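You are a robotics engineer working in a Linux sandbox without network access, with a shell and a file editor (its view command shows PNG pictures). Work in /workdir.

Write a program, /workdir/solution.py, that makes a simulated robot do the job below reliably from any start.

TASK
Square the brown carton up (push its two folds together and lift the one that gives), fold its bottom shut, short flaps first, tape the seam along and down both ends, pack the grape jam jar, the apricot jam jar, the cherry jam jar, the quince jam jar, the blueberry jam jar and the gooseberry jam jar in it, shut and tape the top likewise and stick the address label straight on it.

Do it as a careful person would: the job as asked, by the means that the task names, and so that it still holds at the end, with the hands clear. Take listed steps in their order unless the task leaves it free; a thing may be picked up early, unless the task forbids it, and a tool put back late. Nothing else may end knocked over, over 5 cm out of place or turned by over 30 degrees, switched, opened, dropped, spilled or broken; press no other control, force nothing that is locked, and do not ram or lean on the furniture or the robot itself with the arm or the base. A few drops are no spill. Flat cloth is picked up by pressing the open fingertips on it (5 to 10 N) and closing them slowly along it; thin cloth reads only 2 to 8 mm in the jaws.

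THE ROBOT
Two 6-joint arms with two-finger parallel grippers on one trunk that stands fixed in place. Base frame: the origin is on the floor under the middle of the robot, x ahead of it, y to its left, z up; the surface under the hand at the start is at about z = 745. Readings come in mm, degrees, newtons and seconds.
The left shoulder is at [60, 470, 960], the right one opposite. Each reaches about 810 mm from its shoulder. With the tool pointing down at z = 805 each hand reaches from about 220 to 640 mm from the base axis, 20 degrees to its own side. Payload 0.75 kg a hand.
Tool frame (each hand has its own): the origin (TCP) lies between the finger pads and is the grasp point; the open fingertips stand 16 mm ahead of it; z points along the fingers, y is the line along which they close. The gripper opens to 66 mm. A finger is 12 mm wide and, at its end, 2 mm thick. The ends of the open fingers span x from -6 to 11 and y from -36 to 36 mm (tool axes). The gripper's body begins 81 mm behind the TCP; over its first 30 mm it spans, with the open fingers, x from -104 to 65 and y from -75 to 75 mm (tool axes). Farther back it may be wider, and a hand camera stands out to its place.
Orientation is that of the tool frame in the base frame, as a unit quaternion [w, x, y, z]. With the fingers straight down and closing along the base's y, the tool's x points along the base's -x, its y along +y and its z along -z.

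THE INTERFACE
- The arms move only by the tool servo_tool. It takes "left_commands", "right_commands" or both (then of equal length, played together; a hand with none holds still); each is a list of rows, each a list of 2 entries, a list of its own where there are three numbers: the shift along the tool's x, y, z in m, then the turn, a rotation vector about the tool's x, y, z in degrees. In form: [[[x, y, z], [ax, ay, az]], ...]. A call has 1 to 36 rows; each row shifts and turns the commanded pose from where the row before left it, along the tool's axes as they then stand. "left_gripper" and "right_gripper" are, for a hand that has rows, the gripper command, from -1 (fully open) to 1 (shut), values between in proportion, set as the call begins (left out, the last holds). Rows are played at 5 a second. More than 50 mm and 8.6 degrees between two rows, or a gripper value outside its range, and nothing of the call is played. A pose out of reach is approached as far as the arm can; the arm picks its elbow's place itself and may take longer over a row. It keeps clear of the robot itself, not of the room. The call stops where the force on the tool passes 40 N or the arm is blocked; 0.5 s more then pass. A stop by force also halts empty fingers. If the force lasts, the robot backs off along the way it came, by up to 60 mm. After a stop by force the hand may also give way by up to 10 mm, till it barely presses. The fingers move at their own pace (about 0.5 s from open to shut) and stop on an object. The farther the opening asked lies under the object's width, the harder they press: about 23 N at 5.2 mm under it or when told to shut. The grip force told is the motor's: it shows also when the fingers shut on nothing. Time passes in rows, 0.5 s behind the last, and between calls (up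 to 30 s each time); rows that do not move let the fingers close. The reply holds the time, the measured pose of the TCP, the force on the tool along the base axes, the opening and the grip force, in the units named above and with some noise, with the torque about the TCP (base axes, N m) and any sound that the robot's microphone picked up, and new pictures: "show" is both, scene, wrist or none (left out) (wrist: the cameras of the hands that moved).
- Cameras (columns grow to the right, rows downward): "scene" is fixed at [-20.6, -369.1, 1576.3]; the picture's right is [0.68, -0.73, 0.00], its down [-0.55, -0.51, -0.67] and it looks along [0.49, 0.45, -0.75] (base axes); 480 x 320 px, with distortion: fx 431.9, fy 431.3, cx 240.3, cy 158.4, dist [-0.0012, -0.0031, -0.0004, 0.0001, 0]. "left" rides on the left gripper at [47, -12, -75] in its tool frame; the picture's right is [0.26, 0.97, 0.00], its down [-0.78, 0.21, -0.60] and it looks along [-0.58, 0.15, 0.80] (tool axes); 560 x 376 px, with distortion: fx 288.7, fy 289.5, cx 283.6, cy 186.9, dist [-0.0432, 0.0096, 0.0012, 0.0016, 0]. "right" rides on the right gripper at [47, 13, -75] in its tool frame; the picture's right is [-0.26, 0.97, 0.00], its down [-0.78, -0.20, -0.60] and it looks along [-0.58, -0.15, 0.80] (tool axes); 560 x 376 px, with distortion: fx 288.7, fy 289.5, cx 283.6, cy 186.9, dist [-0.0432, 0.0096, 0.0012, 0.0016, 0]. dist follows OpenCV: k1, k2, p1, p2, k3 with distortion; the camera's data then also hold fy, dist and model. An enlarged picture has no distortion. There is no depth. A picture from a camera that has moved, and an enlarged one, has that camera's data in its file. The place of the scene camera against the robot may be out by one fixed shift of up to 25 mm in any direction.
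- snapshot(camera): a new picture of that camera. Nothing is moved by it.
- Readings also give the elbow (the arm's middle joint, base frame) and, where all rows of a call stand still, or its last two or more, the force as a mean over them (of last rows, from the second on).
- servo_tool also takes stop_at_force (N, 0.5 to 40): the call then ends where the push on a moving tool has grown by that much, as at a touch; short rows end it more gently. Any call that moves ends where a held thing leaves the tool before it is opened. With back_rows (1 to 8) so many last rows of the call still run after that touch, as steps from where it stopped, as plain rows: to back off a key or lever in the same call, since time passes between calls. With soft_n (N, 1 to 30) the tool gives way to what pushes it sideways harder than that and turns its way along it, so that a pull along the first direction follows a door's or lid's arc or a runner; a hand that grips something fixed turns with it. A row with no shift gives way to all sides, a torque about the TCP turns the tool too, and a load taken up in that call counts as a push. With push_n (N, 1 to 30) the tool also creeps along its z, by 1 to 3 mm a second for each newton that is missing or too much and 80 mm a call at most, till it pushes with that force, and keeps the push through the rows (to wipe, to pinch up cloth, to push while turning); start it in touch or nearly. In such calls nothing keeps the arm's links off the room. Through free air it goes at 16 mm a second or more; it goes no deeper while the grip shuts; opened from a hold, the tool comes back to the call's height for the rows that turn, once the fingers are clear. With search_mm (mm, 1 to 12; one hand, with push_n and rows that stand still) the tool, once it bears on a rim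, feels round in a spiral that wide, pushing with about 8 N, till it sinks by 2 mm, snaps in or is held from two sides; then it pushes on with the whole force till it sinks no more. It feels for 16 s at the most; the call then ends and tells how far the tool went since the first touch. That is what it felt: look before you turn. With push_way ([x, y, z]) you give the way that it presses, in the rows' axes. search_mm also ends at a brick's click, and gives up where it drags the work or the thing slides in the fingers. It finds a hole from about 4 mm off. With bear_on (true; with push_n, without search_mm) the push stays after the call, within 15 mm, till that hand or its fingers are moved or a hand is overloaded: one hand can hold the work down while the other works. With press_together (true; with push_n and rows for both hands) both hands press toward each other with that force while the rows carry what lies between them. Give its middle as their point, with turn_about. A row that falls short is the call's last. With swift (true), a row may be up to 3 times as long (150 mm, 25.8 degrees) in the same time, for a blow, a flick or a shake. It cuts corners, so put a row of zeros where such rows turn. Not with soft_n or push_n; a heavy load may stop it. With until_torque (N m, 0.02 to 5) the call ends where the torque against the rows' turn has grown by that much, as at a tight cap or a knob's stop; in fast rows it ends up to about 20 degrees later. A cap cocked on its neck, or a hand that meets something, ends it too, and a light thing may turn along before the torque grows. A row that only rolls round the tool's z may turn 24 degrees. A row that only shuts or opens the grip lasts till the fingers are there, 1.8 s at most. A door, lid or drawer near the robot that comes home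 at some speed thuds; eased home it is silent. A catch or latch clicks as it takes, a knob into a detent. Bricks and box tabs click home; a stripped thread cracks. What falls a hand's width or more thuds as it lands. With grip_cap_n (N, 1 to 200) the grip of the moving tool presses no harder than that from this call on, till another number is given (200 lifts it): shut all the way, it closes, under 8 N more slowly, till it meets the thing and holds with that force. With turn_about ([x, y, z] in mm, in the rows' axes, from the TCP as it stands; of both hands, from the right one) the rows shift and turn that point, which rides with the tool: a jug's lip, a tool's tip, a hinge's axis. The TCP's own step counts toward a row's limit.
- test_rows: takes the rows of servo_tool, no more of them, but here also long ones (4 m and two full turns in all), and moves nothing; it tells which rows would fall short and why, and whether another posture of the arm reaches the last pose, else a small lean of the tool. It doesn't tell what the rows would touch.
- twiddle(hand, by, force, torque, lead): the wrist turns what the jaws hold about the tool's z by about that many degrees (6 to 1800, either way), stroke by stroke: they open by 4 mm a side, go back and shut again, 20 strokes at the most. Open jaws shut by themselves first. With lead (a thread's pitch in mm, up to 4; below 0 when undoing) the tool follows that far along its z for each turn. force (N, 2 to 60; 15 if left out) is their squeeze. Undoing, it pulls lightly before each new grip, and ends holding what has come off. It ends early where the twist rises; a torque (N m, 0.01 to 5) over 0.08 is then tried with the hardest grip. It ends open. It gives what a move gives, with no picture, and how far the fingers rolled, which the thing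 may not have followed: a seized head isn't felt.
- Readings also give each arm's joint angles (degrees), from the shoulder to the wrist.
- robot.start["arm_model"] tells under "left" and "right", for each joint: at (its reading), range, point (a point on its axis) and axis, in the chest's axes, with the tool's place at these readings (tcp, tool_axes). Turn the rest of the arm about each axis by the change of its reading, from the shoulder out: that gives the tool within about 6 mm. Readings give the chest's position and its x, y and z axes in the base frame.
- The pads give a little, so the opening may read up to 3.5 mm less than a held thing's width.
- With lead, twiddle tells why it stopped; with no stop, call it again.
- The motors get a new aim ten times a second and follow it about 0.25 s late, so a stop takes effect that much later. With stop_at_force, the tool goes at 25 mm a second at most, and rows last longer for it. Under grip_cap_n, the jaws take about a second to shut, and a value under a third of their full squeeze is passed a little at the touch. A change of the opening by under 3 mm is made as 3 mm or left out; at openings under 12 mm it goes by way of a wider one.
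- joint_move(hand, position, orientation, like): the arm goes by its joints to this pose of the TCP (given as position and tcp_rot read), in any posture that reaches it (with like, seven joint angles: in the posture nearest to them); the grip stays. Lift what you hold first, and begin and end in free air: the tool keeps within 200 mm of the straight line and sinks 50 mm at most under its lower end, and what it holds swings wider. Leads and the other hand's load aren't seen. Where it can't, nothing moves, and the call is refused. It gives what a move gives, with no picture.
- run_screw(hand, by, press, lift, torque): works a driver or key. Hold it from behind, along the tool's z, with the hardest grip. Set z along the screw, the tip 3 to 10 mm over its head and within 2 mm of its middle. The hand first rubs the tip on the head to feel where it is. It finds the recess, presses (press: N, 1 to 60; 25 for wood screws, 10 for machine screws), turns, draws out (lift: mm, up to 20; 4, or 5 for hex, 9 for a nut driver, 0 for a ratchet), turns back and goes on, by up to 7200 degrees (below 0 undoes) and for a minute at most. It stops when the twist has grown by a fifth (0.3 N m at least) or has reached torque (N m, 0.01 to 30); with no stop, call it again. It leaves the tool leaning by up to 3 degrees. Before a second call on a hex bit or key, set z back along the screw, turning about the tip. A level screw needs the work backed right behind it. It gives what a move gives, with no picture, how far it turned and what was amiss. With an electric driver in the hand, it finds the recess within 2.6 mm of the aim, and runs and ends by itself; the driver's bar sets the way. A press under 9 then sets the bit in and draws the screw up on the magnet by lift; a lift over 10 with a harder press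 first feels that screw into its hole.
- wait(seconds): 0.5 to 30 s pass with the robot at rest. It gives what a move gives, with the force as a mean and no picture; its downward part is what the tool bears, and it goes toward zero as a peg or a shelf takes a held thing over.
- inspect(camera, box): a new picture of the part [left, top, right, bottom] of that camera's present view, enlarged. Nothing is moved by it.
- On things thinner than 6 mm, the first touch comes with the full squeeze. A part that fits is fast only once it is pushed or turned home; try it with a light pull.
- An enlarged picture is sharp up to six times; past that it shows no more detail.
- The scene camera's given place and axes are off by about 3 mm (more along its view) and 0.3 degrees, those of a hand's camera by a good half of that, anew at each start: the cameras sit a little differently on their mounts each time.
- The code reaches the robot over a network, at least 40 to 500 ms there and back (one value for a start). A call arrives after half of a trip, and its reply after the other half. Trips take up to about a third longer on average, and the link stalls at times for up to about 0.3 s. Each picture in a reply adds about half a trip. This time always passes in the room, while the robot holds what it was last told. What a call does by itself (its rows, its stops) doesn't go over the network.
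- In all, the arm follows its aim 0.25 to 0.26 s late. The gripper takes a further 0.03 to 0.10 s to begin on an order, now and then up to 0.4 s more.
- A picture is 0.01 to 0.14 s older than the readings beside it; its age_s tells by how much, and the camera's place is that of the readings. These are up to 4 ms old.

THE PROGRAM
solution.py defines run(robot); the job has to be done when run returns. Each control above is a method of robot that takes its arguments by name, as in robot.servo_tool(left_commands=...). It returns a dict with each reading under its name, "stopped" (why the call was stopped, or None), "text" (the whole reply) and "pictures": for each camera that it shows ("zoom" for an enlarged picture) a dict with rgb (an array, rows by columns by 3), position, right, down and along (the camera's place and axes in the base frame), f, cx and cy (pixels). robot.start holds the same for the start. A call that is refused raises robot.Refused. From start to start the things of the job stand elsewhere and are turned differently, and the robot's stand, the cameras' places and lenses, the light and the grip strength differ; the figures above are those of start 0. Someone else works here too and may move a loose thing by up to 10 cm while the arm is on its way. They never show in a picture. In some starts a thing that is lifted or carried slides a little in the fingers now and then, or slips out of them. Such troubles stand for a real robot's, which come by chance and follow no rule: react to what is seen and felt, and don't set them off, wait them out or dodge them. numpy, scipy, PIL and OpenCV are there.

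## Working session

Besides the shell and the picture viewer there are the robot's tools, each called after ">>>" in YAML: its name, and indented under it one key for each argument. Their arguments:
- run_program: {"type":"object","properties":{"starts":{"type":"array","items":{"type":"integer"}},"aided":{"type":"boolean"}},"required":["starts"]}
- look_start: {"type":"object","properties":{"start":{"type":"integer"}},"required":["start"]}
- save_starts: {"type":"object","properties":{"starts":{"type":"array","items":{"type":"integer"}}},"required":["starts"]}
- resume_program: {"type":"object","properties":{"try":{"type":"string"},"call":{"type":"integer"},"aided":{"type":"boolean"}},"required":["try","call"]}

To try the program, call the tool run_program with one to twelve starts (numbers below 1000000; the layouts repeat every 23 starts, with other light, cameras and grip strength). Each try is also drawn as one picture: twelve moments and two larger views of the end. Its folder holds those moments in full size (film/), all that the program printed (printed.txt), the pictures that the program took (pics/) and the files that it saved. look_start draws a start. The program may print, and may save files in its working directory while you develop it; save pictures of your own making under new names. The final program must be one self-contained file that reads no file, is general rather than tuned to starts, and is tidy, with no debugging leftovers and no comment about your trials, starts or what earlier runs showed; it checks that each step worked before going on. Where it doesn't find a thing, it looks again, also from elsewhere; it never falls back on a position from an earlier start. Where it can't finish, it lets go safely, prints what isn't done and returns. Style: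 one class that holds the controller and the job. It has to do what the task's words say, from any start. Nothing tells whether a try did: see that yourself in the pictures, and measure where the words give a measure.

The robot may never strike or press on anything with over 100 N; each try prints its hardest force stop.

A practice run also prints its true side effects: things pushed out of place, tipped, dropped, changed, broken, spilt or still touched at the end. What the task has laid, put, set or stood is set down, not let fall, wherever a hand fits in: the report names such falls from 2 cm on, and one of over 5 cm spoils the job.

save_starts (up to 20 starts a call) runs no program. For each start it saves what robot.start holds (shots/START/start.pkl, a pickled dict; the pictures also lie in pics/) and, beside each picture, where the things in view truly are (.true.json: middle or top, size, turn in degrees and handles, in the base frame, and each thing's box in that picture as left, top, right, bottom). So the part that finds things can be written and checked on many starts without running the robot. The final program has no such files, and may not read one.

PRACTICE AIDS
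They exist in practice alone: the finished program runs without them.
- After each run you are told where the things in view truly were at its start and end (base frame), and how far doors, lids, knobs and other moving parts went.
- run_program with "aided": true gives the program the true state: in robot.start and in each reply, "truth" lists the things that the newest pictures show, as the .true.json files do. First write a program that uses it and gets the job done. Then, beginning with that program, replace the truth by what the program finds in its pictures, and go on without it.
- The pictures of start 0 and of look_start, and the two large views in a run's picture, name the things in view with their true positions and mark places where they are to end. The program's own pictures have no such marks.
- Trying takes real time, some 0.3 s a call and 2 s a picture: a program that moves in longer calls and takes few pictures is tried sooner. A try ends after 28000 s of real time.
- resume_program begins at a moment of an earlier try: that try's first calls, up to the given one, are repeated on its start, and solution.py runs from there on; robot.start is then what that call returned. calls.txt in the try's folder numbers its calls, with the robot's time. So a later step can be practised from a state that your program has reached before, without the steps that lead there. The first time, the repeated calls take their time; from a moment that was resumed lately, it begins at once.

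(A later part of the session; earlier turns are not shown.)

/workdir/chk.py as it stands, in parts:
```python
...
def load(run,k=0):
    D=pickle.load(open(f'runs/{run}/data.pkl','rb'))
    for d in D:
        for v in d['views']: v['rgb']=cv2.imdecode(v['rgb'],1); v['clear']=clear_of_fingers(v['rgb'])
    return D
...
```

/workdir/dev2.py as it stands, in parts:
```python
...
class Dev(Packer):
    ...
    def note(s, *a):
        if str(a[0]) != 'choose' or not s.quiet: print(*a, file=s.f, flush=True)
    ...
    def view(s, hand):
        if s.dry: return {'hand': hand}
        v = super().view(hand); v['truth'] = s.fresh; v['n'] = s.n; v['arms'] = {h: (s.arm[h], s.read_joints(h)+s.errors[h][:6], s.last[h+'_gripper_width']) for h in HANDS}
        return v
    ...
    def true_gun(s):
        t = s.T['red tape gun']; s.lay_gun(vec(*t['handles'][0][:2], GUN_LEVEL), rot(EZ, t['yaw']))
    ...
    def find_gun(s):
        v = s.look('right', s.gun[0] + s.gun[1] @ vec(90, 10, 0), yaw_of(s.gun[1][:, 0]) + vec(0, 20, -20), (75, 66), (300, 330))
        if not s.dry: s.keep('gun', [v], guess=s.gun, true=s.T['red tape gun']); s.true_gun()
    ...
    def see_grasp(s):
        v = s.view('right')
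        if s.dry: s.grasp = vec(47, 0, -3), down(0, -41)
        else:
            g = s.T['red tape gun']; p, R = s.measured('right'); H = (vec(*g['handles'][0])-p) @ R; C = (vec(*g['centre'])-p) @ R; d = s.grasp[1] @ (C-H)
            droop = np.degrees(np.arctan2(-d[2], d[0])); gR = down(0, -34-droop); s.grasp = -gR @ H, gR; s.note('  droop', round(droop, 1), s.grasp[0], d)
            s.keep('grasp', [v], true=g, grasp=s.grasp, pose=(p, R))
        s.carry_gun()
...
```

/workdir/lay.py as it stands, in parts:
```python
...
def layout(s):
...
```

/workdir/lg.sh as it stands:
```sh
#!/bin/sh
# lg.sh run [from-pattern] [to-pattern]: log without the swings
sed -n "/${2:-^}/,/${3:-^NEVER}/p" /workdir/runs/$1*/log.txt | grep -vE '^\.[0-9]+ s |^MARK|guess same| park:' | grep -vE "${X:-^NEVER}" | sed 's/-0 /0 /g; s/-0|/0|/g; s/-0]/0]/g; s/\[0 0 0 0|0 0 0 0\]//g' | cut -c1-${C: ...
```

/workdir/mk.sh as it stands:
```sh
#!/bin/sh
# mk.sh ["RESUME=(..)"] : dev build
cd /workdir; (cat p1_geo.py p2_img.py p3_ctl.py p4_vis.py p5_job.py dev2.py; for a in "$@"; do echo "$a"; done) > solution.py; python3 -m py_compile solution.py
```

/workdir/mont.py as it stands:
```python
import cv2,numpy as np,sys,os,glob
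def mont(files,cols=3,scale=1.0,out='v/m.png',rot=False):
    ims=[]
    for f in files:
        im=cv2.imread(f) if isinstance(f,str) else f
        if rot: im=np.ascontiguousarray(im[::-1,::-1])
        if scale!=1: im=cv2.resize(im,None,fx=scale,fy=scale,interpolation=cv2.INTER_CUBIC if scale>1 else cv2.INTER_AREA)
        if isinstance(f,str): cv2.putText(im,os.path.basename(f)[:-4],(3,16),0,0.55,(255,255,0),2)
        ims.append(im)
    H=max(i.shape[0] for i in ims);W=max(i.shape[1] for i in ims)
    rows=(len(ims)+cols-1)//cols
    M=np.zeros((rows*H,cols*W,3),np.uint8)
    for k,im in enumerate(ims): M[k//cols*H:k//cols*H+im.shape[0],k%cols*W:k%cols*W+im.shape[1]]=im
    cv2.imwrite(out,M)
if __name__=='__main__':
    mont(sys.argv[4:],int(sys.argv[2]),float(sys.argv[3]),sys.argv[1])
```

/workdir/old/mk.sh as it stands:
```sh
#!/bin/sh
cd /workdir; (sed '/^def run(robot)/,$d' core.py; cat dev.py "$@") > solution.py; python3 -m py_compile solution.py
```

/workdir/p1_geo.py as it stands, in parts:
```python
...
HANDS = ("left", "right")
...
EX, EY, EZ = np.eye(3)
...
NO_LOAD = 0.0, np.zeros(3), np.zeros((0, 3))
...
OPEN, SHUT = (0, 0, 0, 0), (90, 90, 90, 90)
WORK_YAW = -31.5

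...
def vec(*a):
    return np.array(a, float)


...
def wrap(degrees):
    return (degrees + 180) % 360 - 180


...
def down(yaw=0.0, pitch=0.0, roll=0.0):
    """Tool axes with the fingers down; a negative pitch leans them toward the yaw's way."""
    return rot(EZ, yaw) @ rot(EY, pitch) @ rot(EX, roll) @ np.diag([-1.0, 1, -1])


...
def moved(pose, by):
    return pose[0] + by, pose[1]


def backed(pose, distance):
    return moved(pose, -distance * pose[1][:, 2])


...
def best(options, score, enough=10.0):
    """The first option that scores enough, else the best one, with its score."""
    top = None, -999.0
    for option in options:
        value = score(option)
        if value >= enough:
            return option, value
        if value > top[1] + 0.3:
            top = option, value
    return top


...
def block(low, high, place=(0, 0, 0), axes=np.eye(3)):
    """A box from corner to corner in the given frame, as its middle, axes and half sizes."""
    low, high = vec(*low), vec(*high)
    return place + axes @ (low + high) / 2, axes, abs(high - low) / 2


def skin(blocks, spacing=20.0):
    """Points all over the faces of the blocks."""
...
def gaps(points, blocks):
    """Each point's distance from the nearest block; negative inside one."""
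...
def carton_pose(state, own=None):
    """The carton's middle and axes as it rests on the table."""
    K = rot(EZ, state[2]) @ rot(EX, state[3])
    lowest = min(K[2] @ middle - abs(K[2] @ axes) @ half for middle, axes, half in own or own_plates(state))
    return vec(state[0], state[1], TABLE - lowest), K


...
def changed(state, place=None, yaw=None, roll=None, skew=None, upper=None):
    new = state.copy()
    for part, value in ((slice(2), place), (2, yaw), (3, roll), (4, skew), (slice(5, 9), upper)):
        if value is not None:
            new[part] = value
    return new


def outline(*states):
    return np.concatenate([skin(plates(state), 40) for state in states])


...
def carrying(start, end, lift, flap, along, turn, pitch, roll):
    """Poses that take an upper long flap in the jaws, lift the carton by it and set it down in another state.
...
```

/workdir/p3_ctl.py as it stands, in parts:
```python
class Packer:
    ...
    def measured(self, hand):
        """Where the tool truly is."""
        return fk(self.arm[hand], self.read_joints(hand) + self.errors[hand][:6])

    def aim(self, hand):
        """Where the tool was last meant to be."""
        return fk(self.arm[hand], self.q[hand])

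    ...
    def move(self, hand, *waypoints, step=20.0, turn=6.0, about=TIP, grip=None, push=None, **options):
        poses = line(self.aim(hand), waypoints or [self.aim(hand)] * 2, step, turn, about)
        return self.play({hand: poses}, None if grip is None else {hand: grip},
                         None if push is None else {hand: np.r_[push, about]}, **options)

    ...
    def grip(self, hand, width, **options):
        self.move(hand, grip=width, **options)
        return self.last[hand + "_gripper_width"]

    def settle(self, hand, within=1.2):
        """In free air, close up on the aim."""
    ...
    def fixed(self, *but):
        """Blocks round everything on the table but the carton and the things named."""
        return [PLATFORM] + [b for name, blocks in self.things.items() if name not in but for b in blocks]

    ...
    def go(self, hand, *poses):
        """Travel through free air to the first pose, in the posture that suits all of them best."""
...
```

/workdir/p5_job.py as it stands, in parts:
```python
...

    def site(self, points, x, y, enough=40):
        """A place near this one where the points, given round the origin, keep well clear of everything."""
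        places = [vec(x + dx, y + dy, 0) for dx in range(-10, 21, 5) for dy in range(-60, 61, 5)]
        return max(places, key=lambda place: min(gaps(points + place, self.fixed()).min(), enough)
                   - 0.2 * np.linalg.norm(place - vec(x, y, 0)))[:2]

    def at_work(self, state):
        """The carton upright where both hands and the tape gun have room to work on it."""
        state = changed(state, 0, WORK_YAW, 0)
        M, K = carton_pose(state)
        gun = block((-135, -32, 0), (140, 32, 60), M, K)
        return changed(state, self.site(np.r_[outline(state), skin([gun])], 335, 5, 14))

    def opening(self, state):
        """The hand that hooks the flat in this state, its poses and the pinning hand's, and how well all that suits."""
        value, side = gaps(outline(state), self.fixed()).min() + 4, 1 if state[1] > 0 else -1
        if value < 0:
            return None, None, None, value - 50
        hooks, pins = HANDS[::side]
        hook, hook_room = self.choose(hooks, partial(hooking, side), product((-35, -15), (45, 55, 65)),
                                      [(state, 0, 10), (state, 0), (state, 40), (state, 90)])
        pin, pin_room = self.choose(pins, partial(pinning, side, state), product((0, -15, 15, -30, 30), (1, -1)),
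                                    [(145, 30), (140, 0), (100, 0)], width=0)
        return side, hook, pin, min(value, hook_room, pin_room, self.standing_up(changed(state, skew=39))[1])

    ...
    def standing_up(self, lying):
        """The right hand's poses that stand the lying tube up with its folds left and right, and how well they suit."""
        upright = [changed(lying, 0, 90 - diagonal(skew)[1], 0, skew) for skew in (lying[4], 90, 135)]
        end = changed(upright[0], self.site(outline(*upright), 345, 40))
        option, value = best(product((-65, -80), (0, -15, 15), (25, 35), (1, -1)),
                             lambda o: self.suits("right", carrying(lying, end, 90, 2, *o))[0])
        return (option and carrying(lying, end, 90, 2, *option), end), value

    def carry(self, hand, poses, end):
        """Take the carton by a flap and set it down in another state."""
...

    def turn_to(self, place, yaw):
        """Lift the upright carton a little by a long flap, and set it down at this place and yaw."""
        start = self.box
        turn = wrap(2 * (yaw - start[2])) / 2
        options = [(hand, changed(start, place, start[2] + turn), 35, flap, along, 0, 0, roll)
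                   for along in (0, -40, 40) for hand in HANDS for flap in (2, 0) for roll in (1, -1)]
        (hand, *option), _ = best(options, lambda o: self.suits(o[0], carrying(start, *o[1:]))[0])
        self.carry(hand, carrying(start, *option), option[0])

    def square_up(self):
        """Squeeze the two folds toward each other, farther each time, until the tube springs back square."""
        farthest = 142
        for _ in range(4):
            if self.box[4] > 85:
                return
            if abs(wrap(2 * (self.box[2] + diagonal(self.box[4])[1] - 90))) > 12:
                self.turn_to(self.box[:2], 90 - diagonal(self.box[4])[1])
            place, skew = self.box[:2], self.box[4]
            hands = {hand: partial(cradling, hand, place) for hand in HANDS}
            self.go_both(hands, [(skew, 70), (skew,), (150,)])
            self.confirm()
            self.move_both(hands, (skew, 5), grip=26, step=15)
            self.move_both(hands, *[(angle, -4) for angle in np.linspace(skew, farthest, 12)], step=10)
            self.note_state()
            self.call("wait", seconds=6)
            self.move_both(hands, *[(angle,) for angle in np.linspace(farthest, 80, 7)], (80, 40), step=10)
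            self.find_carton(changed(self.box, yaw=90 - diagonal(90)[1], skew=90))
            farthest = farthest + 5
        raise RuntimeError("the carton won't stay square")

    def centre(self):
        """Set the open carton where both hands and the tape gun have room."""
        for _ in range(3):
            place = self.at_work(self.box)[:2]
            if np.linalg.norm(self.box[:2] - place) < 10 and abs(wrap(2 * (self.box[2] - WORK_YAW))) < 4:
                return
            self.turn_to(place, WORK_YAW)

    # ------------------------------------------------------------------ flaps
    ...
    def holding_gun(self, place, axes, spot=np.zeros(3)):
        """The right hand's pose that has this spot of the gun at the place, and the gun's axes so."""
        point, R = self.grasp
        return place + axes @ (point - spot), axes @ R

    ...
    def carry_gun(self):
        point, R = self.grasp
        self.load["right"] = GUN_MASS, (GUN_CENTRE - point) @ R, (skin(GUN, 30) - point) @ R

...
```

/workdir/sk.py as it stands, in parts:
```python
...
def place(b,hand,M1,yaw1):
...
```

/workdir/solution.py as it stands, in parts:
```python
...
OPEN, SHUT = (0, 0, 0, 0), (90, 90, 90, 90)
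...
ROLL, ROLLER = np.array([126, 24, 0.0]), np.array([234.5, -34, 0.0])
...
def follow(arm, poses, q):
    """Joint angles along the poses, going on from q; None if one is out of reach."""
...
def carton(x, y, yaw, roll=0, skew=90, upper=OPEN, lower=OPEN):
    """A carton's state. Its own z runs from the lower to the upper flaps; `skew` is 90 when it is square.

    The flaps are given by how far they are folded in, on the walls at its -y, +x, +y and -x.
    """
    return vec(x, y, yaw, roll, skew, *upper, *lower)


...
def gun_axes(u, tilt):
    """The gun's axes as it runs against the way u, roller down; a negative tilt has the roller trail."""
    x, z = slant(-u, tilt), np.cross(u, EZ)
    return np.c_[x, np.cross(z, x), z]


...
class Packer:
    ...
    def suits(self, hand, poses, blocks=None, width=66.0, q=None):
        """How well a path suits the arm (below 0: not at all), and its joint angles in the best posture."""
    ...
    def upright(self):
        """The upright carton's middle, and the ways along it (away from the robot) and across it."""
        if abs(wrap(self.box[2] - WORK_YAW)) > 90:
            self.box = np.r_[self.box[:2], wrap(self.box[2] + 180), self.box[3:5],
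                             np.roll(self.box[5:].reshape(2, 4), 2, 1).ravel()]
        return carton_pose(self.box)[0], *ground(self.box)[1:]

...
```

```bash
cd /workdir && python3 mont.py v/m.png 2 0.9 runs/107_start4/pics/306_right.png runs/107_start4/pics/309_right.png runs/107_start4/film/11_543s.png; ./lg.sh 107 'take_gun' | head; grep -E "^\.26[0-9]" runs/107_start4/log.txt; grep calibrated runs/*/log.txt | tail -3
```

```text
.267 p take_gun:1277 |r [296 -429 796] e[-0.6 -0.4 0.1] F[-1 3 -2] w56
.269 p take_gun:1280 |r [316 -430 768] e[0.8 1 1.3] F[0 3 5] w56
.270 p take_gun:1281 |r [316 -432 768] e[0.3 -1.5 1.3] F[-1 -3 2] w22
.271 p take_gun:1285 |r [315 -431 797] e[-0.6 -0.2 -0.4] F[-2 1 -4] w22
.272 p take_gun:1286 |r [319 -430 886] e[3.6 1.4 -21.3] F[-1 2 -2] w0 STOP stopped in row 5 (right hand): the held thing left the tool; the commanded pose is now the meas
EXC close_end:1360/tape_end:1363/take_gun:1286/shift:683/move:666/play:660/check:628 RuntimeError('stopped in row 5 (right hand): the held thing left the tool; the comman
.260 s park:834 |r [297 -295 1127] e[0.1 1 -5.1] F[0 2 -4] w0
.261 p park:836 |r [297 -295 1130] e[-0.5 1 -2.8] F[-2 0 -5] w66
.264 s look:905 |r [309 -418 983] e[1.6 1.9 4.1] F[0 0 2] w66
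.266 s take_gun:1276 |r [278 -426 825] e[1.3 0.4 -0.6] F[6 2 -1] w66
.267 p take_gun:1277 |r [296 -429 796] e[-0.6 -0.4 0.1] F[-1 3 -2] w56
.269 p take_gun:1280 |r [316 -430 768] e[0.8 1 1.3] F[0 3 5] w56
runs/097_start4/log.txt:calibrated 2178 0.83 [[-0.15, -0.25, 0.18, 1.52, -1.37, -0.12, 0.34, 1.65, 0.43, -0.17, -0.12, -0.01, 1.18, -0.15], [-2.02, 0.26, 0.15, 3.04, 2.39, 3.49, -0.19, 1.01, -0.19, -0.02, -0.13, 0.0, -0.8, -0.6]]
runs/101_start4/log.txt:calibrated 2260 1.49 [[-0.56, 0.25, 0.2, 1.43, -1.41, -0.11, -0.45, 1.24, 0.54, -0.17, -0.11, -0.01, 0.48, 0.03], [-2.26, 0.01, 0.22, 3.02, 2.46, 3.41, -0.52, 0.49, -0.35, -0.03, -0.09, 0.01, -0.22, -0.13]]
runs/101_start4/log.txt:calibrated 2260 0.53 [[0.06, -0.1, 0.1, 1.51, -1.3, -0.17, 0.74, 2.3, -0.72, -0.1, -0.14, -0.02, 0.16, 0.11], [-1.85, 0.15, 0.16, 3.04, 2.49, 3.49, -0.16, 0.85, -1.05, -0.0, -0.12, 0.0, 0.11, -0.2]]
```

View /workdir/v/m.png

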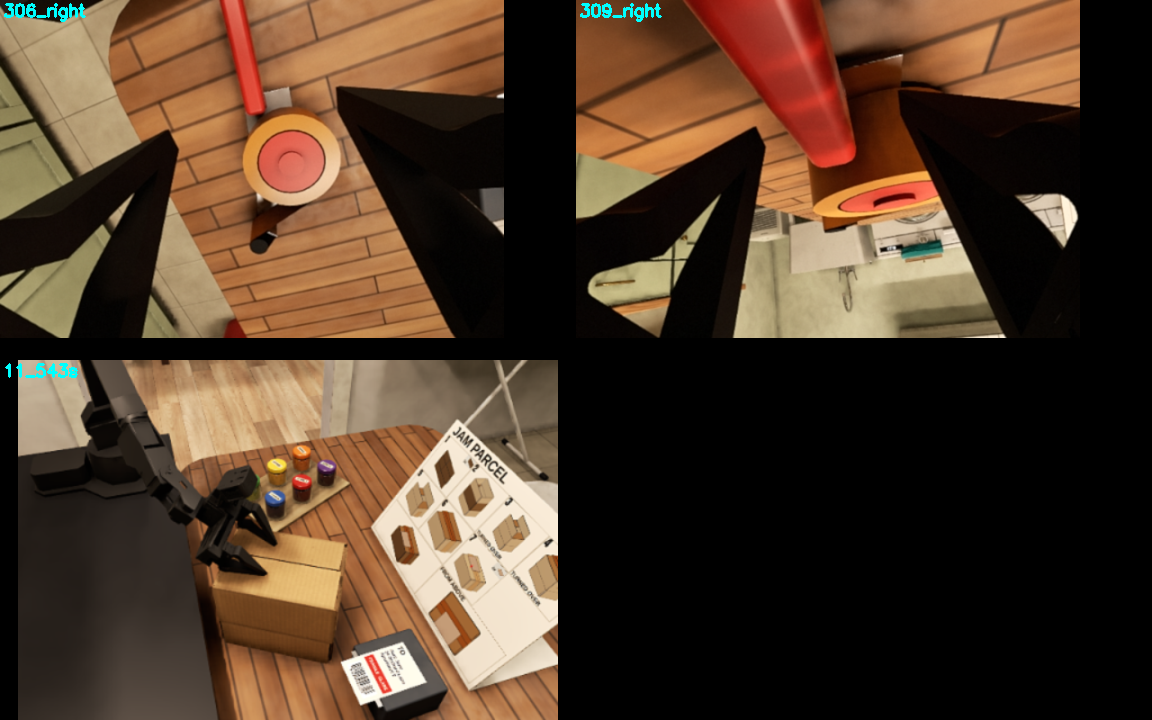

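```bash
cd /workdir && grep MARK runs/107_start4/log.txt; cat > probe.py <<'E'
def probe(self):
    def gs(tag):
        self.view('right'); g = self.T['red tape gun']; p, R = self.measured('right'); R0 = R @ self.grasp[1].T
        H = (vec(*g['handles'][0])-p) @ R0; C = (vec(*g['centre'])-p) @ R0; d = C-H
        self.note('  G', tag, 'H', H, 'droop %.1f' % np.degrees(np.arctan2(-d[2], d[0])), g['foot_top_z'], self.last['right_gripper_width'], self.last['right_grasp_force'])
    for x, z in ((48, -7), (44, -3), (52, -3), (48, -7)):
        self.grasp = vec(x, 0, z), down(0, -34); self.note('GRASP', x, z)
        self.find_gun(); pose = self.holding_gun(*self.gun)
        self.go("right", backed(pose, 70), pose); self.move("right", backed(pose, 35), grip=56); self.settle("right", 1.5)
        self.move("right", pose, step=10); self.grip("right", 0); gs(0); self.things.pop('gun'); self.carry_gun()
        try:
            for h in (15, 30, 45): self.move("right", moved(pose, h*EZ), step=6); gs(h)
            self.move("right", moved(pose, 140*EZ)); gs(140)
            self.move("right", moved(pose, 20*EZ)); gs(20)
            self.move("right", pose, step=4); self.load["right"] = NO_LOAD; self.move("right", pose, pose, pose); gs(0)
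        except RuntimeError as e: self.note(e); self.load["right"] = NO_LOAD
        self.grip("right", 56); self.move("right", moved(backed(self.aim('right'), 60), 20 * EZ)); self.view('right'); self.true_gun()
Dev.work = probe
E
./mk.sh "RESUME=('107_start4','shut1')" "$(cat probe.py)"
```

```text
MARK 5 call 174 t344 cpu0
MARK shut1 call 263 t524 cpu3
```

>>> resume_program:
  try: "107_start4"
  call: 263
  aided: true

```text
start 4: the program ran to its end; ended at 691 s after 96 calls; force stops 0; side effects: jam carton back bottom is still touched; jam carton front bottom is still touched; picture: runs/108_start4/film.png
truly, at the start (base frame, mm): grape jam jar middle [544.0, 383.0, 783.0], turned 126.0 degrees; brown carton inside top [317.0, -5.0, 818.0], turned 0.0 degrees; apricot jam jar middle [503.0, 463.0, 783.0], turned 104.0 degrees; cherry jam jar middle [467.0, 342.0, 783.0], turned 138.0 degrees; quince jam jar middle [425.0, 422.0, 783.0], turned 113.0 degrees; blueberry jam jar middle [389.0, 301.0, 783.0], turned 118.0 degrees; gooseberry jam jar middle [347.0, 381.0, 783.0], turned 130.0 degrees; address label middle [443.0, -176.0, 820.0], turned -87.0 degrees; brown carton left wall middle [286.0, 37.0, 753.0], turned to 2.0 degrees (shut 90.0, open 0.0); brown carton left bottom flap middle [287.0, -43.0, 753.0], turned to 0.0 degrees (shut 90.0, open 0.0); brown carton left top flap middle [286.0, 116.0, 753.0], turned to 0.0 degrees (shut 90.0, open 0.0); brown carton front bottom flap middle [317.0, -47.0, 747.0], turned to 0.0 degrees (shut 90.0, open 0.0); brown carton front top flap middle [316.0, 121.0, 747.0], turned to 0.0 degrees (shut 90.0, open 0.0); brown carton back wall middle [456.0, 38.0, 756.0], turned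 to 178.0 degrees (shut 90.0, open 0.0); brown carton back bottom flap middle [457.0, -46.0, 756.0], turned to 0.0 degrees (shut 90.0, open 0.0); brown carton back top flap middle [456.0, 121.0, 756.0], turned to 0.0 degrees (shut 90.0, open 0.0)
truly, at the end (base frame, mm): brown carton middle [295.0, -54.0, 864.0], turned -28.0 degrees; grape jam jar middle [544.0, 383.0, 783.0], turned 126.0 degrees; brown carton inside top [328.0, 10.0, 906.0], turned -28.0 degrees; apricot jam jar middle [503.0, 463.0, 783.0], turned 104.0 degrees; cherry jam jar middle [467.0, 342.0, 783.0], turned 138.0 degrees; quince jam jar middle [425.0, 422.0, 783.0], turned 113.0 degrees; blueberry jam jar middle [389.0, 301.0, 783.0], turned 118.0 degrees; gooseberry jam jar middle [347.0, 381.0, 783.0], turned 130.0 degrees; address label middle [443.0, -176.0, 820.0], turned -87.0 degrees; brown carton left bottom flap middle [270.0, 41.0, 908.0], turned to 90.0 degrees (shut 90.0, open 0.0); brown carton front bottom flap middle [311.0, -22.0, 912.0], turned to 90.3 degrees (shut 90.0, open 0.0); brown carton back bottom flap middle [345.0, 42.0, 912.0], turned to 90.3 degrees (shut 90.0, open 0.0); brown carton left wall middle [238.0, 58.0, 864.0], turned to 89.9 degrees (shut 90.0, open 0.0); brown carton right bottom flap middle [387.0, -21.0, 908.0], turned to 90.0 degrees (shut 90.0, open 0.0); brown carton back wall middle [362.0, 74.0, 864.0], turned to 90.1 degrees (shut 90.0, open 0.0); red tape gun middle [366.0, -404.0, 774.0], turned -4.0 degrees
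truly, parts that move: brown carton left wall turns from 90 (shut) to 0 (open) degrees: 2 at the start, 2 to 90 on the way, 89.9 at the end; brown carton left bottom flap turns from 90 (shut) to 0 (open) degrees: 0 at the start, -1.3 to 90 on the way, 90 at the end; brown carton left top flap turns from 90 (shut) to 0 (open) degrees: 0 at the start, -0.6 to 0 on the way, -0.5 at the end; brown carton front bottom flap turns from 90 (shut) to 0 (open) degrees: 0 at the start, 0 to 90.3 on the way, 90.3 at the end; brown carton front top flap turns from 90 (shut) to 0 (open) degrees: 0 at the start, 0 to 1.4 on the way, 0.4 at the end; brown carton back wall turns from 90 (shut) to 0 (open) degrees: 178 at the start, 90 to 178 on the way, 90.1 at the end; brown carton back bottom flap turns from 90 (shut) to 0 (open) degrees: 0 at the start, -3.3 to 90.3 on the way, 90.3 at the end; brown carton back top flap turns from 90 (shut) to 0 (open) degrees: 0 at the start, 0 to 1.6 on the way, 1.6 at the end
```

```bash
cd /workdir && X='^\.' ./lg.sh 108
```

```text
GRASP 48 -7
  G 0 H [-49.    2.8   6.6] droop 0.1 [745.0, 803.0] 21.6 33.2
  G 15 H [-47.7   3.5   9.4] droop 3.0 [750.0, 822.0] 21.6 32.9
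  G 30 H [-47.3   2.2   8.6] droop 2.4 [765.0, 837.0] 21.6 33.1
  G 45 H [-47.6   2.1   8.7] droop 2.2 [779.0, 852.0] 21.6 33.1
  G 140 H [-47.3   1.8   9.4] droop 2.5 [875.0, 946.0] 21.6 33.1
  G 20 H [-47.7   2.4   9.1] droop 2.9 [755.0, 828.0] 21.6 33.0
  G 0 H [-48.4   3.2   6.6] droop 0.0 [745.0, 803.0] 21.6 32.9
GRASP 44 -3
  G 0 H [-46.3   3.1   2.7] droop 0.5 [745.0, 803.0] 22.0 32.7
  G 15 H [-45.1   2.7   6.7] droop 4.4 [744.0, 825.0] 21.6 32.8
  G 30 H [-44.3   2.3   6.6] droop 5.4 [754.0, 842.0] 21.6 33.2
  G 45 H [-44.2   2.1   7.1] droop 5.1 [772.0, 858.0] 21.6 33.1
  G 140 H [-43.9   1.8   7.7] droop 4.9 [867.0, 952.0] 21.6 33.1
  G 20 H [-44.1   2.2   7.6] droop 5.6 [746.0, 833.0] 21.6 33.3
  G 0 H [-45.5   3.2   2.8] droop 1.1 [745.0, 804.0] 21.6 32.5
GRASP 52 -3
  G 0 H [-51.9   3.8   2.9] droop 0.4 [745.0, 803.0] 22.0 33.2
  G 15 H [-50.6   2.    6.8] droop 4.3 [744.0, 826.0] 21.6 32.6
  G 30 H [-50.6   2.    7.5] droop 5.2 [760.0, 843.0] 21.6 32.9
  G 45 H [-50.5   2.    7.9] droop 4.9 [774.0, 859.0] 21.6 33.1
  G 140 H [-50.4   1.5   8.5] droop 5.3 [867.0, 952.0] 21.6 32.9
  G 20 H [-50.7   2.3   7.8] droop 5.2 [746.0, 833.0] 21.6 33.5
  G 0 H [-52.4   2.8   2.8] droop 0.2 [745.0, 803.0] 21.6 33.1
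GRASP 48 -7
  G 0 H [-48.9   2.5   6.4] droop 0.1 [745.0, 803.0] 21.6 32.6
  G 15 H [-48.    2.2   8.9] droop 3.0 [749.0, 823.0] 21.6 32.5
  G 30 H [-47.6   2.3   8.7] droop 3.0 [764.0, 838.0] 21.6 32.7
  G 45 H [-47.6   1.7   8.7] droop 2.8 [776.0, 851.0] 21.6 32.7
  G 140 H [-47.8   1.3   8.8] droop 2.1 [873.0, 948.0] 21.6 32.3
  G 20 H [-48.1   2.4   8.8] droop 2.6 [754.0, 827.0] 21.6 32.5
  G 0 H [-48.7   2.7   6.6] droop 0.8 [744.0, 805.0] 21.6 32.8
```

```bash
cd /workdir && ./mk.sh "RESUME=('107_start4','shut1')" "UNTIL=9"
```

```text
(no output)
```

>>> resume_program:
  try: "107_start4"
  call: 263
  aided: true

```text
start 4: the program ran to its end; ended at 544 s after 10 calls; force stops 0; side effects: jam carton back bottom is still touched; jam carton front bottom is still touched; jam tape gun is still touched; picture: runs/109_start4/film.png
truly, at the start (base frame, mm): grape jam jar middle [544.0, 383.0, 783.0], turned 126.0 degrees; brown carton inside top [317.0, -5.0, 818.0], turned 0.0 degrees; apricot jam jar middle [503.0, 463.0, 783.0], turned 104.0 degrees; cherry jam jar middle [467.0, 342.0, 783.0], turned 138.0 degrees; quince jam jar middle [425.0, 422.0, 783.0], turned 113.0 degrees; blueberry jam jar middle [389.0, 301.0, 783.0], turned 118.0 degrees; gooseberry jam jar middle [347.0, 381.0, 783.0], turned 130.0 degrees; address label middle [443.0, -176.0, 820.0], turned -87.0 degrees; brown carton left wall middle [286.0, 37.0, 753.0], turned to 2.0 degrees (shut 90.0, open 0.0); brown carton left bottom flap middle [287.0, -43.0, 753.0], turned to 0.0 degrees (shut 90.0, open 0.0); brown carton left top flap middle [286.0, 116.0, 753.0], turned to 0.0 degrees (shut 90.0, open 0.0); brown carton front bottom flap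 middle [317.0, -47.0, 747.0], turned to 0.0 degrees (shut 90.0, open 0.0); brown carton front top flap middle [316.0, 121.0, 747.0], turned to 0.0 degrees (shut 90.0, open 0.0); brown carton back wall middle [456.0, 38.0, 756.0], turned to 178.0 degrees (shut 90.0, open 0.0); brown carton back bottom flap middle [457.0, -46.0, 756.0], turned to 0.0 degrees (shut 90.0, open 0.0); brown carton back top flap middle [456.0, 121.0, 756.0], turned to 0.0 degrees (shut 90.0, open 0.0)
truly, at the end (base frame, mm): brown carton middle [295.0, -54.0, 864.0], turned -28.0 degrees; grape jam jar middle [544.0, 383.0, 783.0], turned 126.0 degrees; brown carton inside top [328.0, 10.0, 906.0], turned -28.0 degrees; apricot jam jar middle [503.0, 463.0, 783.0], turned 104.0 degrees; cherry jam jar middle [467.0, 342.0, 783.0], turned 138.0 degrees; quince jam jar middle [425.0, 422.0, 783.0], turned 113.0 degrees; blueberry jam jar middle [389.0, 301.0, 783.0], turned 118.0 degrees; gooseberry jam jar middle [347.0, 381.0, 783.0], turned 130.0 degrees; address label middle [443.0, -176.0, 820.0], turned -87.0 degrees; brown carton left bottom flap middle [270.0, 41.0, 908.0], turned to 90.0 degrees (shut 90.0, open 0.0); brown carton front bottom flap middle [311.0, -22.0, 912.0], turned to 90.3 degrees (shut 90.0, open 0.0); brown carton back bottom flap middle [345.0, 42.0, 912.0], turned to 90.3 degrees (shut 90.0, open 0.0); red tape gun middle [364.0, -416.0, 910.0], turned -6.0 degrees; brown carton left wall middle [238.0, 58.0, 864.0], turned to 90.0 degrees (shut 90.0, open 0.0); brown carton right bottom flap middle [387.0, -21.0, 908.0], turned to 90.0 degrees (shut 90.0, open 0.0); brown carton right wall middle [418.0, -37.0, 864.0], turned to 90.0 degrees (shut 90.0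, open 0.0)
truly, parts that move: brown carton left wall turns from 90 (shut) to 0 (open) degrees: 2 at the start, 2 to 90 on the way, 90 at the end; brown carton left bottom flap turns from 90 (shut) to 0 (open) degrees: 0 at the start, 0 to 90 on the way, 90 at the end; brown carton left top flap turns from 90 (shut) to 0 (open) degrees: 0 at the start, 0 to 0 on the way, 0 at the end; brown carton front bottom flap turns from 90 (shut) to 0 (open) degrees: 0 at the start, 0 to 90.3 on the way, 90.3 at the end; brown carton front top flap turns from 90 (shut) to 0 (open) degrees: 0 at the start, 0 to 1.7 on the way, 1.7 at the end; brown carton back wall turns from 90 (shut) to 0 (open) degrees: 178 at the start, 178 to 178 on the way, 178 at the end; brown carton back bottom flap turns from 90 (shut) to 0 (open) degrees: 0 at the start, 0 to 90.3 on the way, 90.3 at the end; brown carton back top flap turns from 90 (shut) to 0 (open) degrees: 0 at the start, 0 to 0 on the way, 0 at the end
EXC tape the right hand can't reach its place
```

```bash
cd /workdir && ./lg.sh 109 droop
```

```text
  droop 2.2 [47.7 -2.4 -6.8] [93.5 18.1 -3.5]
EXC tape_end:1364/run_tape:1322/go:816 RuntimeError("the right hand can't reach its place")
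```

```bash
cd /workdir && cat > t2.py <<'E'
from solution import *
del globals()['RESUME']
import solution; del solution.RESUME
class R: start=pickle.load(open('shots/4/start.pkl','rb')); dry=True
os.chdir('/tmp'); b=Dev(R); b.things={}
KEYS=[(135,50,-19),(135,-40,-19),(116,-40,-19),(116,4,-19),(92,12,-19),(50,12,-19),(-40,12,-25),(-95,12,-40),(-108,12,-45),(-126,-4,-51),(-116,-14,-55),(-116,-35,-55),(-114,-42,-53),(-114,-42,-36),(-126,-38,-36),(-140,30,-30)]
def ang(pl,yaw,pitch,x=47.7,low=False,keys=KEYS):
    b.box=carton(*pl,yaw,upper=SHUT,lower=SHUT if low else OPEN); M,u,v=b.upright(); top=M+50.25*EZ
    b.grasp=vec(x,-2,-7),down(0,-pitch)
    P=[b.holding_gun(top+a*u+h*EZ,gun_axes(u,t),ROLLER) for a,h,t in keys]
    val,Q=b.suits('right',P,[]); 
    return val,(None if Q is None else follow(b.arm['right'],P,Q[0]))
if __name__=='__main__':
  for low in (0,1):
    val,Q=ang((328,10),-28.5,36.2,low=low); print(val); print(np.c_[KEYS,Q].round())
  for low in (0,1):
   for pitch in (32,36,40,44):
    print(low,pitch,[[round(ang((x,5),yaw,pitch,low=low)[0]) for yaw in (-25,-31,-37,-43)] for x in (320,335,350,365)])
E
python3 t2.py
```

```text
-13.64143976934065
[[ 135.   50.  -19.   51.    8.   79.  176.  -37.  -18.]
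 [ 135.  -40.  -19.   51.   10.   94.  173.  -20.  -15.]
 [ 116.  -40.  -19.   54.    9.   95.  166.  -20.   -7.]
 [ 116.    4.  -19.   54.    8.   88.  170.  -28.  -11.]
 [  92.   12.  -19.   57.    7.   88.  165.  -30.   -5.]
 [  50.   12.  -19.   63.    7.   88.  156.  -32.    6.]
 [ -40.   12.  -25.   80.   11.   84.  134.  -43.   28.]
 [ -95.   12.  -40.   95.   24.   72.  118.  -59.   34.]
 [-108.   12.  -45.   98.   28.   68.  115.  -64.   33.]
 [-126.   -4.  -51.  102.   35.   63.  110.  -68.   34.]
 [-116.  -14.  -55.  102.   37.   65.  107.  -69.   35.]
 [-116.  -35.  -55.  102.   38.   67.  106.  -68.   38.]
 [-114.  -42.  -53.  101.   37.   69.  106.  -66.   40.]
 [-114.  -42.  -36.   95.   25.   78.  116.  -55.   44.]
 [-126.  -38.  -36.   96.   26.   75.  117.  -56.   43.]
 [-140.   30.  -30.   95.   23.   65.  128.  -60.   32.]]
-9.695513004378085
[[ 135.   50.  -19.   51.    9.   91.  174.  -24.  -16.]
 [ 135.  -40.  -19.   51.   14.  102.  162.   -8.   -4.]
 [ 116.  -40.  -19.   54.   14.  102.  149.   -9.   11.]
 [ 116.    4.  -19.   54.   11.   98.  163.  -16.   -3.]
 [  92.   12.  -19.   57.   10.   98.  156.  -19.    5.]
 [  50.   12.  -19.   63.   10.   98.  143.  -21.   20.]
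 [ -40.   12.  -25.   80.   14.   93.  122.  -36.   44.]
 [ -95.   12.  -40.   95.   26.   81.  111.  -55.   47.]
 [-108.   12.  -45.   98.   31.   76.  109.  -60.   45.]
 [-126.   -4.  -51.  102.   39.   70.  106.  -65.   45.]
 [-116.  -14.  -55.  102.   42.   70.  103.  -66.   46.]
 [-116.  -35.  -55.  102.   43.   71.  102.  -66.   48.]
 [-114.  -42.  -53.  101.   42.   74.  102.  -64.   51.]
 [-114.  -42.  -36.   95.   30.   85.  108.  -51.   57.]
 [-126.  -38.  -36.   96.   30.   82.  109.  -52.   56.]
 [-140.   30.  -30.   95.   24.   76.  121.  -53.   44.]]
0 32 [[-126, -7, 14, -999], [-125, -13, 12, -999], [-123, -19, 9, -999], [-123, -118, 3, -999]]
0 36 [[-115, -3, 17, -999], [-113, -8, 14, -999], [-113, -13, 10, -999], [-112, -17, 5, -999]]
0 40 [[-19, 0, -20, -999], [-104, -4, -9, -999], [-103, -8, -2, -999], [-102, -12, 2, -999]]
0 44 [[-13, 2, -999, -999], [-17, -1, -999, -999], [-20, -5, -999, -999], [-94, -8, -999, -999]]
1 32 [[-156, -13, 2, 0], [-156, -15, -1, 2], [-155, -17, -4, 4], [-155, -146, -6, 5]]
1 36 [[-142, -2, 9, -999], [-141, -3, 7, -999], [-140, -8, 5, -999], [-139, -15, 4, -999]]
1 40 [[-18, 8, 11, -999], [-128, 2, 13, -999], [-127, -3, 14, -999], [-126, -8, 15, -999]]
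1 44 [[-11, 9, -8, -999], [-15, 5, -1, -999], [-19, 0, 5, -999], [-116, -4, 7, -999]]
```

```bash
cd /workdir && cat > t3.py <<'E'
from t2 import *
for pitch in (36.5,39.5):
  for y in (-30,5,35):
    print(pitch,y,[[min(round(ang((x,y),yaw,pitch,low=low)[0]) for low in (0,1)) for yaw in (-31,-33,-35,-37,-39)] for x in (320,335,350)])
E
python3 t3.py
```

```text
36.5 -30 [[-11, -5, -1, 3, 7], [-16, -9, -3, 1, 5], [-21, -13, -6, -1, 3]]
36.5 5 [[-2, 2, 6, 10, -18], [-7, 0, 4, 8, -8], [-12, -5, 3, 6, -2]]
36.5 35 [[3, 4, -999, -999, -999], [-1, 6, -999, -999, -999], [-6, 1, -999, -999, -999]]
39.5 -30 [[-8, -1, 6, 10, 14], [-12, -5, 1, 8, 12], [-16, -10, -3, 4, 10]]
39.5 5 [[0, 6, 12, -12, -999], [-4, 2, 8, -3, -999], [-8, -2, 4, 2, -999]]
39.5 35 [[4, -999, -999, -999, -999], [0, -999, -999, -999, -999], [-3, -12, -999, -999, -999]]
```

```bash
cd /workdir && python3 - <<'E'
s=open('p5_job.py').read()
a=s.index("    def site(self")
b=s.index("    def opening(self")
s=s[:a]+'''    def site(self, points, x, y, enough=40):
        """A place near this one where the points that belong to it keep well clear of everything."""
        places = [vec(x + dx, y + dy) for dx in range(-10, 21, 5) for dy in range(-60, 36, 5)]
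        return max(places, key=lambda place: min(gaps(points(place), self.fixed()).min(), enough)
                   - 0.2 * np.linalg.norm(place - vec(x, y)))

    def at_work(self, state):
        """The carton upright where both hands have room to work on it, and the right arm can run the gun along it."""
        def placed(place):
            return changed(state, place, WORK_YAW + place[1] / 10, 0)

        def points(place):
            return np.r_[outline(placed(place)), skin([block((-135, -32, 0), (140, 32, 60), *carton_pose(placed(place)))])]

        return placed(self.site(points, 335, 0, 14))

'''+s[b:]
s=s.replace('''        end = changed(upright[0], self.site(outline(*upright), 345, 40))
''','''        points = outline(*upright)
        end = changed(upright[0], self.site(lambda place: points + vec(*place, 0), 345, 40))
''')
s=s.replace('''            place = self.at_work(self.box)[:2]
            if np.linalg.norm(self.box[:2] - place) < 10 and abs(wrap(2 * (self.box[2] - WORK_YAW))) < 4:
                return
            self.turn_to(place, WORK_YAW)
''','''            goal = self.at_work(self.box)
            if np.linalg.norm(self.box[:2] - goal[:2]) < 10 and abs(wrap(2 * (self.box[2] - goal[2]))) < 3:
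                return
            self.turn_to(goal[:2], goal[2])
''')
open('p5_job.py','w').write(s)
s=open('p1_geo.py').read().replace('WORK_YAW = -31.5','WORK_YAW = -36.5')
open('p1_geo.py','w').write(s)
s=open('dev2.py').read().replace('s.grasp = vec(47, 0, -3), down(0, -41)','s.grasp = vec(47.5, -1, -7), down(0, -36.5)')
open('dev2.py','w').write(s)
E
./mk.sh; python3 dry.py 4 0 | tail -3; grep -v MARK /tmp/dry/4/log.txt | grep -v '^==' | cut -c1-150; cat dry.py | head -70
```

```text
4 FAIL placing it: TypeError('cannot unpack non-iterable NoneType object') centre:1126/turn_to:1096 calls 73 3s
0 FAIL packing the cherry jam jar: RuntimeError("the left hand can't reach its place") pack:1472/go:816 calls 253 12s
GOAL [367.4  49.8   5. ] 10
WAY 68 2 [([373.0, 51.0, 8.0], (90, 66, 100))]
table -7.0
landed -1.0
Traceback (most recent call last):
  File "/workdir/dry.py", line 33, in one
    try: b.work(); o='ok'
         ~~~~~~^^
  File "/workdir/solution.py", line 1741, in work
    step()
    ~~~~^^
  File "/workdir/solution.py", line 1126, in centre
    self.turn_to(goal[:2], goal[2])
    ~~~~~~~~~~~~^^^^^^^^^^^^^^^^^^^
  File "/workdir/solution.py", line 1096, in turn_to
    (hand, *option), _ = best(options, lambda o: self.suits(o[0], carrying(start, *o[1:]))[0])
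    ^^^^^^^^^^^^^^^
TypeError: cannot unpack non-iterable NoneType object

"""kinematic dry run of the dev build on layouts"""
import pickle,os,sys,json,glob,time,numpy as np
sys.path.insert(0,'/workdir')
import solution as S, lay
from scipy.spatial.transform import Rotation
def truth(s):
    if os.path.exists(f'/workdir/truth/{s}.pkl'): return pickle.load(open(f'/workdir/truth/{s}.pkl','rb'))
    T={}
    for f in glob.glob(f'/workdir/shots/{s}/pics/*.true.json'):
        for t in json.load(open(f))['things']: T[S.short(t)]=t
    L=lay.layout(s)
    T.setdefault('label feeder',dict(centre=L['feeder'][0],yaw=L['feeder'][1],size=[120,118,75]))
    T.setdefault('jam jar board',dict(centre=L['board'][0],yaw=L['board'][1],size=[270,180,10]))
    T.setdefault('jam parcel leaflet',dict(centre=[700,0],yaw=-90))
    T.setdefault('red tape gun',dict(handles=[[268,-425]],yaw=-7))
    for n in S.JARS: T.setdefault(n,dict(centre=L['J'][0]))
    return T
class Fake:
    dry=True
    class Refused(Exception): pass
    def __init__(s,k): s.start=pickle.load(open(f'/workdir/shots/{k}/start.pkl','rb')); s.r=dict(s.start); s.b=None
    def reply(s,**a):
        b=s.b
        for h in S.HANDS:
            p,R=S.fk(S.AS_READ[h],b.q[h]); x,y,z,w=Rotation.from_matrix(R).as_quat()
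            s.r.update({h+'_position':p,h+'_tcp_rot':[w,x,y,z],h+'_joint angles':np.insert(b.q[h],2,0)})
            if h+'_gripper' in a: s.r[h+'_gripper_width']=max(33*(1-a[h+'_gripper']),48 if 'packing the' in b.stage else 20 if 'gun' in sys._getframe(6).f_code.co_name+sys._getframe(5).f_code.co_name else 3)
        return dict(s.r,stopped=None,text='',pictures={})
    def __getattr__(s,k): return s.reply
def one(k):
    os.makedirs(f'/tmp/dry/{k}',exist_ok=True); os.chdir(f'/tmp/dry/{k}'); t=time.time()
    f=Fake(k); b=S.Dev(f); f.b=b; b.T=truth(k)
    try: b.work(); o='ok'
    except Exception as e:
        import traceback; b.note(traceback.format_exc()); o=f'FAIL {b.stage}: {e!r} '+'/'.join(f'{x.name}:{x.lineno}' for x in traceback.extract_tb(e.__traceback__)[2:])
    return f'{k} {o} calls {b.n} {time.time()-t:.0f}s'
if __name__=='__main__':
    from multiprocessing import Pool
    with Pool(2) as p:
        for r in p.imap(one,[int(a) for a in sys.argv[1:]] or range(23)): print(r,flush=True)
```

```bash
cd /workdir && python3 - <<'E'
s=open('p5_job.py').read()
a=s.index("    def turn_to(self")
b=s.index("    def square_up(self")
s=s[:a]+'''    def turn_to(self, place, yaw):
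        """Lift the upright carton a little by a long flap, and set it down at this place and yaw, or halfway there."""
        start = self.box
        turns = sorted((wrap(yaw - start[2]), wrap(yaw + 180 - start[2])), key=abs)
        options = [(hand, changed(start, place, start[2] + share * turn), 35, flap, along, lean, 0, roll)
                   for share in (1, 0.5) for turn in turns if abs(turn) < 125 for lean in (0, 15, -15)
                   for along in (0, -40, 40) for hand in HANDS for flap in (2, 0) for roll in (1, -1)]
        (hand, *option), _ = best(options, lambda o: self.suits(o[0], carrying(start, *o[1:]))[0], 6)
        self.note("TURN", hand, option[0][:3], option[1:], round(_))
        self.carry(hand, carrying(start, *option), option[0])

'''+s[b:]
open('p5_job.py','w').write(s)
s=open('p1_geo.py').read()
s=s.replace("    top = None, -999.0\n    for option in options:","    top = None, -9999.0\n    for option in options:")
open('p1_geo.py','w').write(s)
E
./mk.sh; python3 dry.py 4 0 | tail -3; grep -v MARK /tmp/dry/4/log.txt | grep -v '^==' | cut -c1-150 | head -30; python3 -c "
import lay
for s in range(23):
    L=lay.layout(s); print(s,{k:(v if k!='J' else len(v)) for k,v in L.items()})" | cut -c1-330 | head -5
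```

```text
4 ok calls 420 13s
0 FAIL packing the cherry jam jar: RuntimeError("the left hand can't reach its place") pack:1474/go:816 calls 253 13s
GOAL [367.4  49.8   5. ] 10
WAY 68 2 [([373.0, 51.0, 8.0], (90, 66, 100))]
table -7.0
landed -1.0
TURN left [335.    0.  143.5] [35, 2, 0, 15, 0, -1] 13
START ('right', 0, -10, 1) 1
START ('right', 0, 10, -1) 1
heard ['', '', '', '', '', '', '', '', '', '', '', '', '', '', '']
righting ('left', -15, 30, 1) 11
TIP (380, 5, -60) 11
righting ('left', -15, 30, 1) 11
  PLAN left spread_flaps -4 [3, -30, 1]
START ('right', 0, -10, 1) 1
START ('left', 0, -20, -1) 1
heard ['', '', '', '', '', '', '', '', '', '', '', '', '', '', '']
LABEL (30, 1) 11
DONE
0 {'J': 6, 'board': (array([411.5, 316.5]), np.float64(-77.28877313503907)), 'feeder': (array([ 514.99604007, -284.45376257]), -91.0), 'label': (array([ 489., -284.]), -91.0), 'flat': (array([403.64331925,  45.51729806]), 10.0)}
1 {'J': 6, 'board': (array([476.        , 419.83333333]), np.float64(-141.62961405630537)), 'feeder': (array([ 466.85756928, -214.71774004]), -96.0), 'label': (array([ 441., -212.]), -96.0), 'flat': (array([374.69992504, -17.41502862]), 11.0)}
2 {'J': 6, 'board': (array([487.5, 353. ]), np.float64(21.233430413052204)), 'feeder': (array([ 431.52230677, -243.03896612]), -79.0), 'label': (array([ 406., -248.]), -79.0), 'flat': (array([373.25633759, -56.78472835]), 1.0)}
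3 {'J': 6, 'board': (array([320., 320.]), np.float64(-178.67938181781471)), 'feeder': (array([ 509.33362168, -318.84872741]), -103.0), 'label': (array([ 484., -313.]), -103.0), 'flat': (array([410.22094452, -46.30121958]), -17.0)}
4 {'J': 6, 'board': (array([445.83333333, 382.        ]), np.float64(-152.00584479085367)), 'feeder': (array([ 468.9643679 , -174.63926514]), -87.0), 'label': (array([ 443., -176.]), -87.0), 'flat': (array([387.,  37.]), 0.0)}
```

```bash
cd /workdir && ./mk.sh "RESUME=('105_start4',4)" "UNTIL=10"
```

```text
(no output)
```

>>> resume_program:
  try: "105_start4"
  call: 142
  aided: true

```text
start 4: the program ran to its end; ended at 783 s after 251 calls; force stops 0; side effects: none; picture: runs/110_start4/film.png
truly, at the start (base frame, mm): grape jam jar middle [544.0, 383.0, 783.0], turned 126.0 degrees; brown carton inside top [317.0, -5.0, 818.0], turned 0.0 degrees; apricot jam jar middle [503.0, 463.0, 783.0], turned 104.0 degrees; cherry jam jar middle [467.0, 342.0, 783.0], turned 138.0 degrees; quince jam jar middle [425.0, 422.0, 783.0], turned 113.0 degrees; blueberry jam jar middle [389.0, 301.0, 783.0], turned 118.0 degrees; gooseberry jam jar middle [347.0, 381.0, 783.0], turned 130.0 degrees; address label middle [443.0, -176.0, 820.0], turned -87.0 degrees; brown carton left wall middle [286.0, 37.0, 753.0], turned to 2.0 degrees (shut 90.0, open 0.0); brown carton left bottom flap middle [287.0, -43.0, 753.0], turned to 0.0 degrees (shut 90.0, open 0.0); brown carton left top flap middle [286.0, 116.0, 753.0], turned to 0.0 degrees (shut 90.0, open 0.0); brown carton front bottom flap middle [317.0, -47.0, 747.0], turned to 0.0 degrees (shut 90.0, open 0.0); brown carton front top flap middle [316.0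, 121.0, 747.0], turned to 0.0 degrees (shut 90.0, open 0.0); brown carton back wall middle [456.0, 38.0, 756.0], turned to 178.0 degrees (shut 90.0, open 0.0); brown carton back bottom flap middle [457.0, -46.0, 756.0], turned to 0.0 degrees (shut 90.0, open 0.0); brown carton back top flap middle [456.0, 121.0, 756.0], turned to 0.0 degrees (shut 90.0, open 0.0)
truly, at the end (base frame, mm): brown carton middle [377.0, 63.0, 795.0], turned -35.0 degrees; grape jam jar middle [544.0, 383.0, 783.0], turned 126.0 degrees; apricot jam jar middle [503.0, 463.0, 783.0], turned 104.0 degrees; cherry jam jar middle [467.0, 342.0, 783.0], turned 138.0 degrees; quince jam jar middle [425.0, 422.0, 783.0], turned 113.0 degrees; blueberry jam jar middle [389.0, 301.0, 783.0], turned 118.0 degrees; gooseberry jam jar middle [347.0, 381.0, 783.0], turned 130.0 degrees; address label middle [443.0, -176.0, 820.0], turned -87.0 degrees; brown carton left top flap middle [238.0, 72.0, 871.0], turned to -25.7 degrees (shut 90.0, open 0.0); brown carton back top flap middle [293.0, -53.0, 879.0], turned to 1.2 degrees (shut 90.0, open 0.0); brown carton front top flap middle [380.0, 68.0, 878.0], turned to -9.0 degrees (shut 90.0, open 0.0); brown carton right top flap middle [430.0, -62.0, 871.0], turned to -25.4 degrees (shut 90.0, open 0.0); red tape gun middle [369.0, -417.0, 774.0], turned -6.0 degrees; label feeder middle [469.0, -175.0, 782.0], turned -87.0 degrees; brown carton left wall middle [251.0, 63.0, 795.0], turned to 90.9 degrees (shut 90.0, open 0.0); brown carton back wall middle [292.0, -53.0, 795.0], turned to 89.1 degrees (shut 90.0, open 0.0)
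truly, parts that move: brown carton left wall turns from 90 (shut) to 0 (open) degrees: 2 at the start, 2 to 135 on the way, 90.9 at the end; brown carton left bottom flap turns from 90 (shut) to 0 (open) degrees: 0 at the start, -1.7 to 90 on the way, 89.8 at the end; brown carton left top flap turns from 90 (shut) to 0 (open) degrees: 0 at the start, -53.6 to 0.9 on the way, -25.7 at the end; brown carton front bottom flap turns from 90 (shut) to 0 (open) degrees: 0 at the start, -0.1 to 90.3 on the way, 90.2 at the end; brown carton front top flap turns from 90 (shut) to 0 (open) degrees: 0 at the start, -23.8 to 1.4 on the way, -9 at the end; brown carton back wall turns from 90 (shut) to 0 (open) degrees: 178 at the start, 45 to 178 on the way, 89.1 at the end; brown carton back bottom flap turns from 90 (shut) to 0 (open) degrees: 0 at the start, -15.2 to 90.3 on the way, 90.1 at the end; brown carton back top flap turns from 90 (shut) to 0 (open) degrees: 0 at the start, 0 to 1.3 on the way, 1.2 at the end
```

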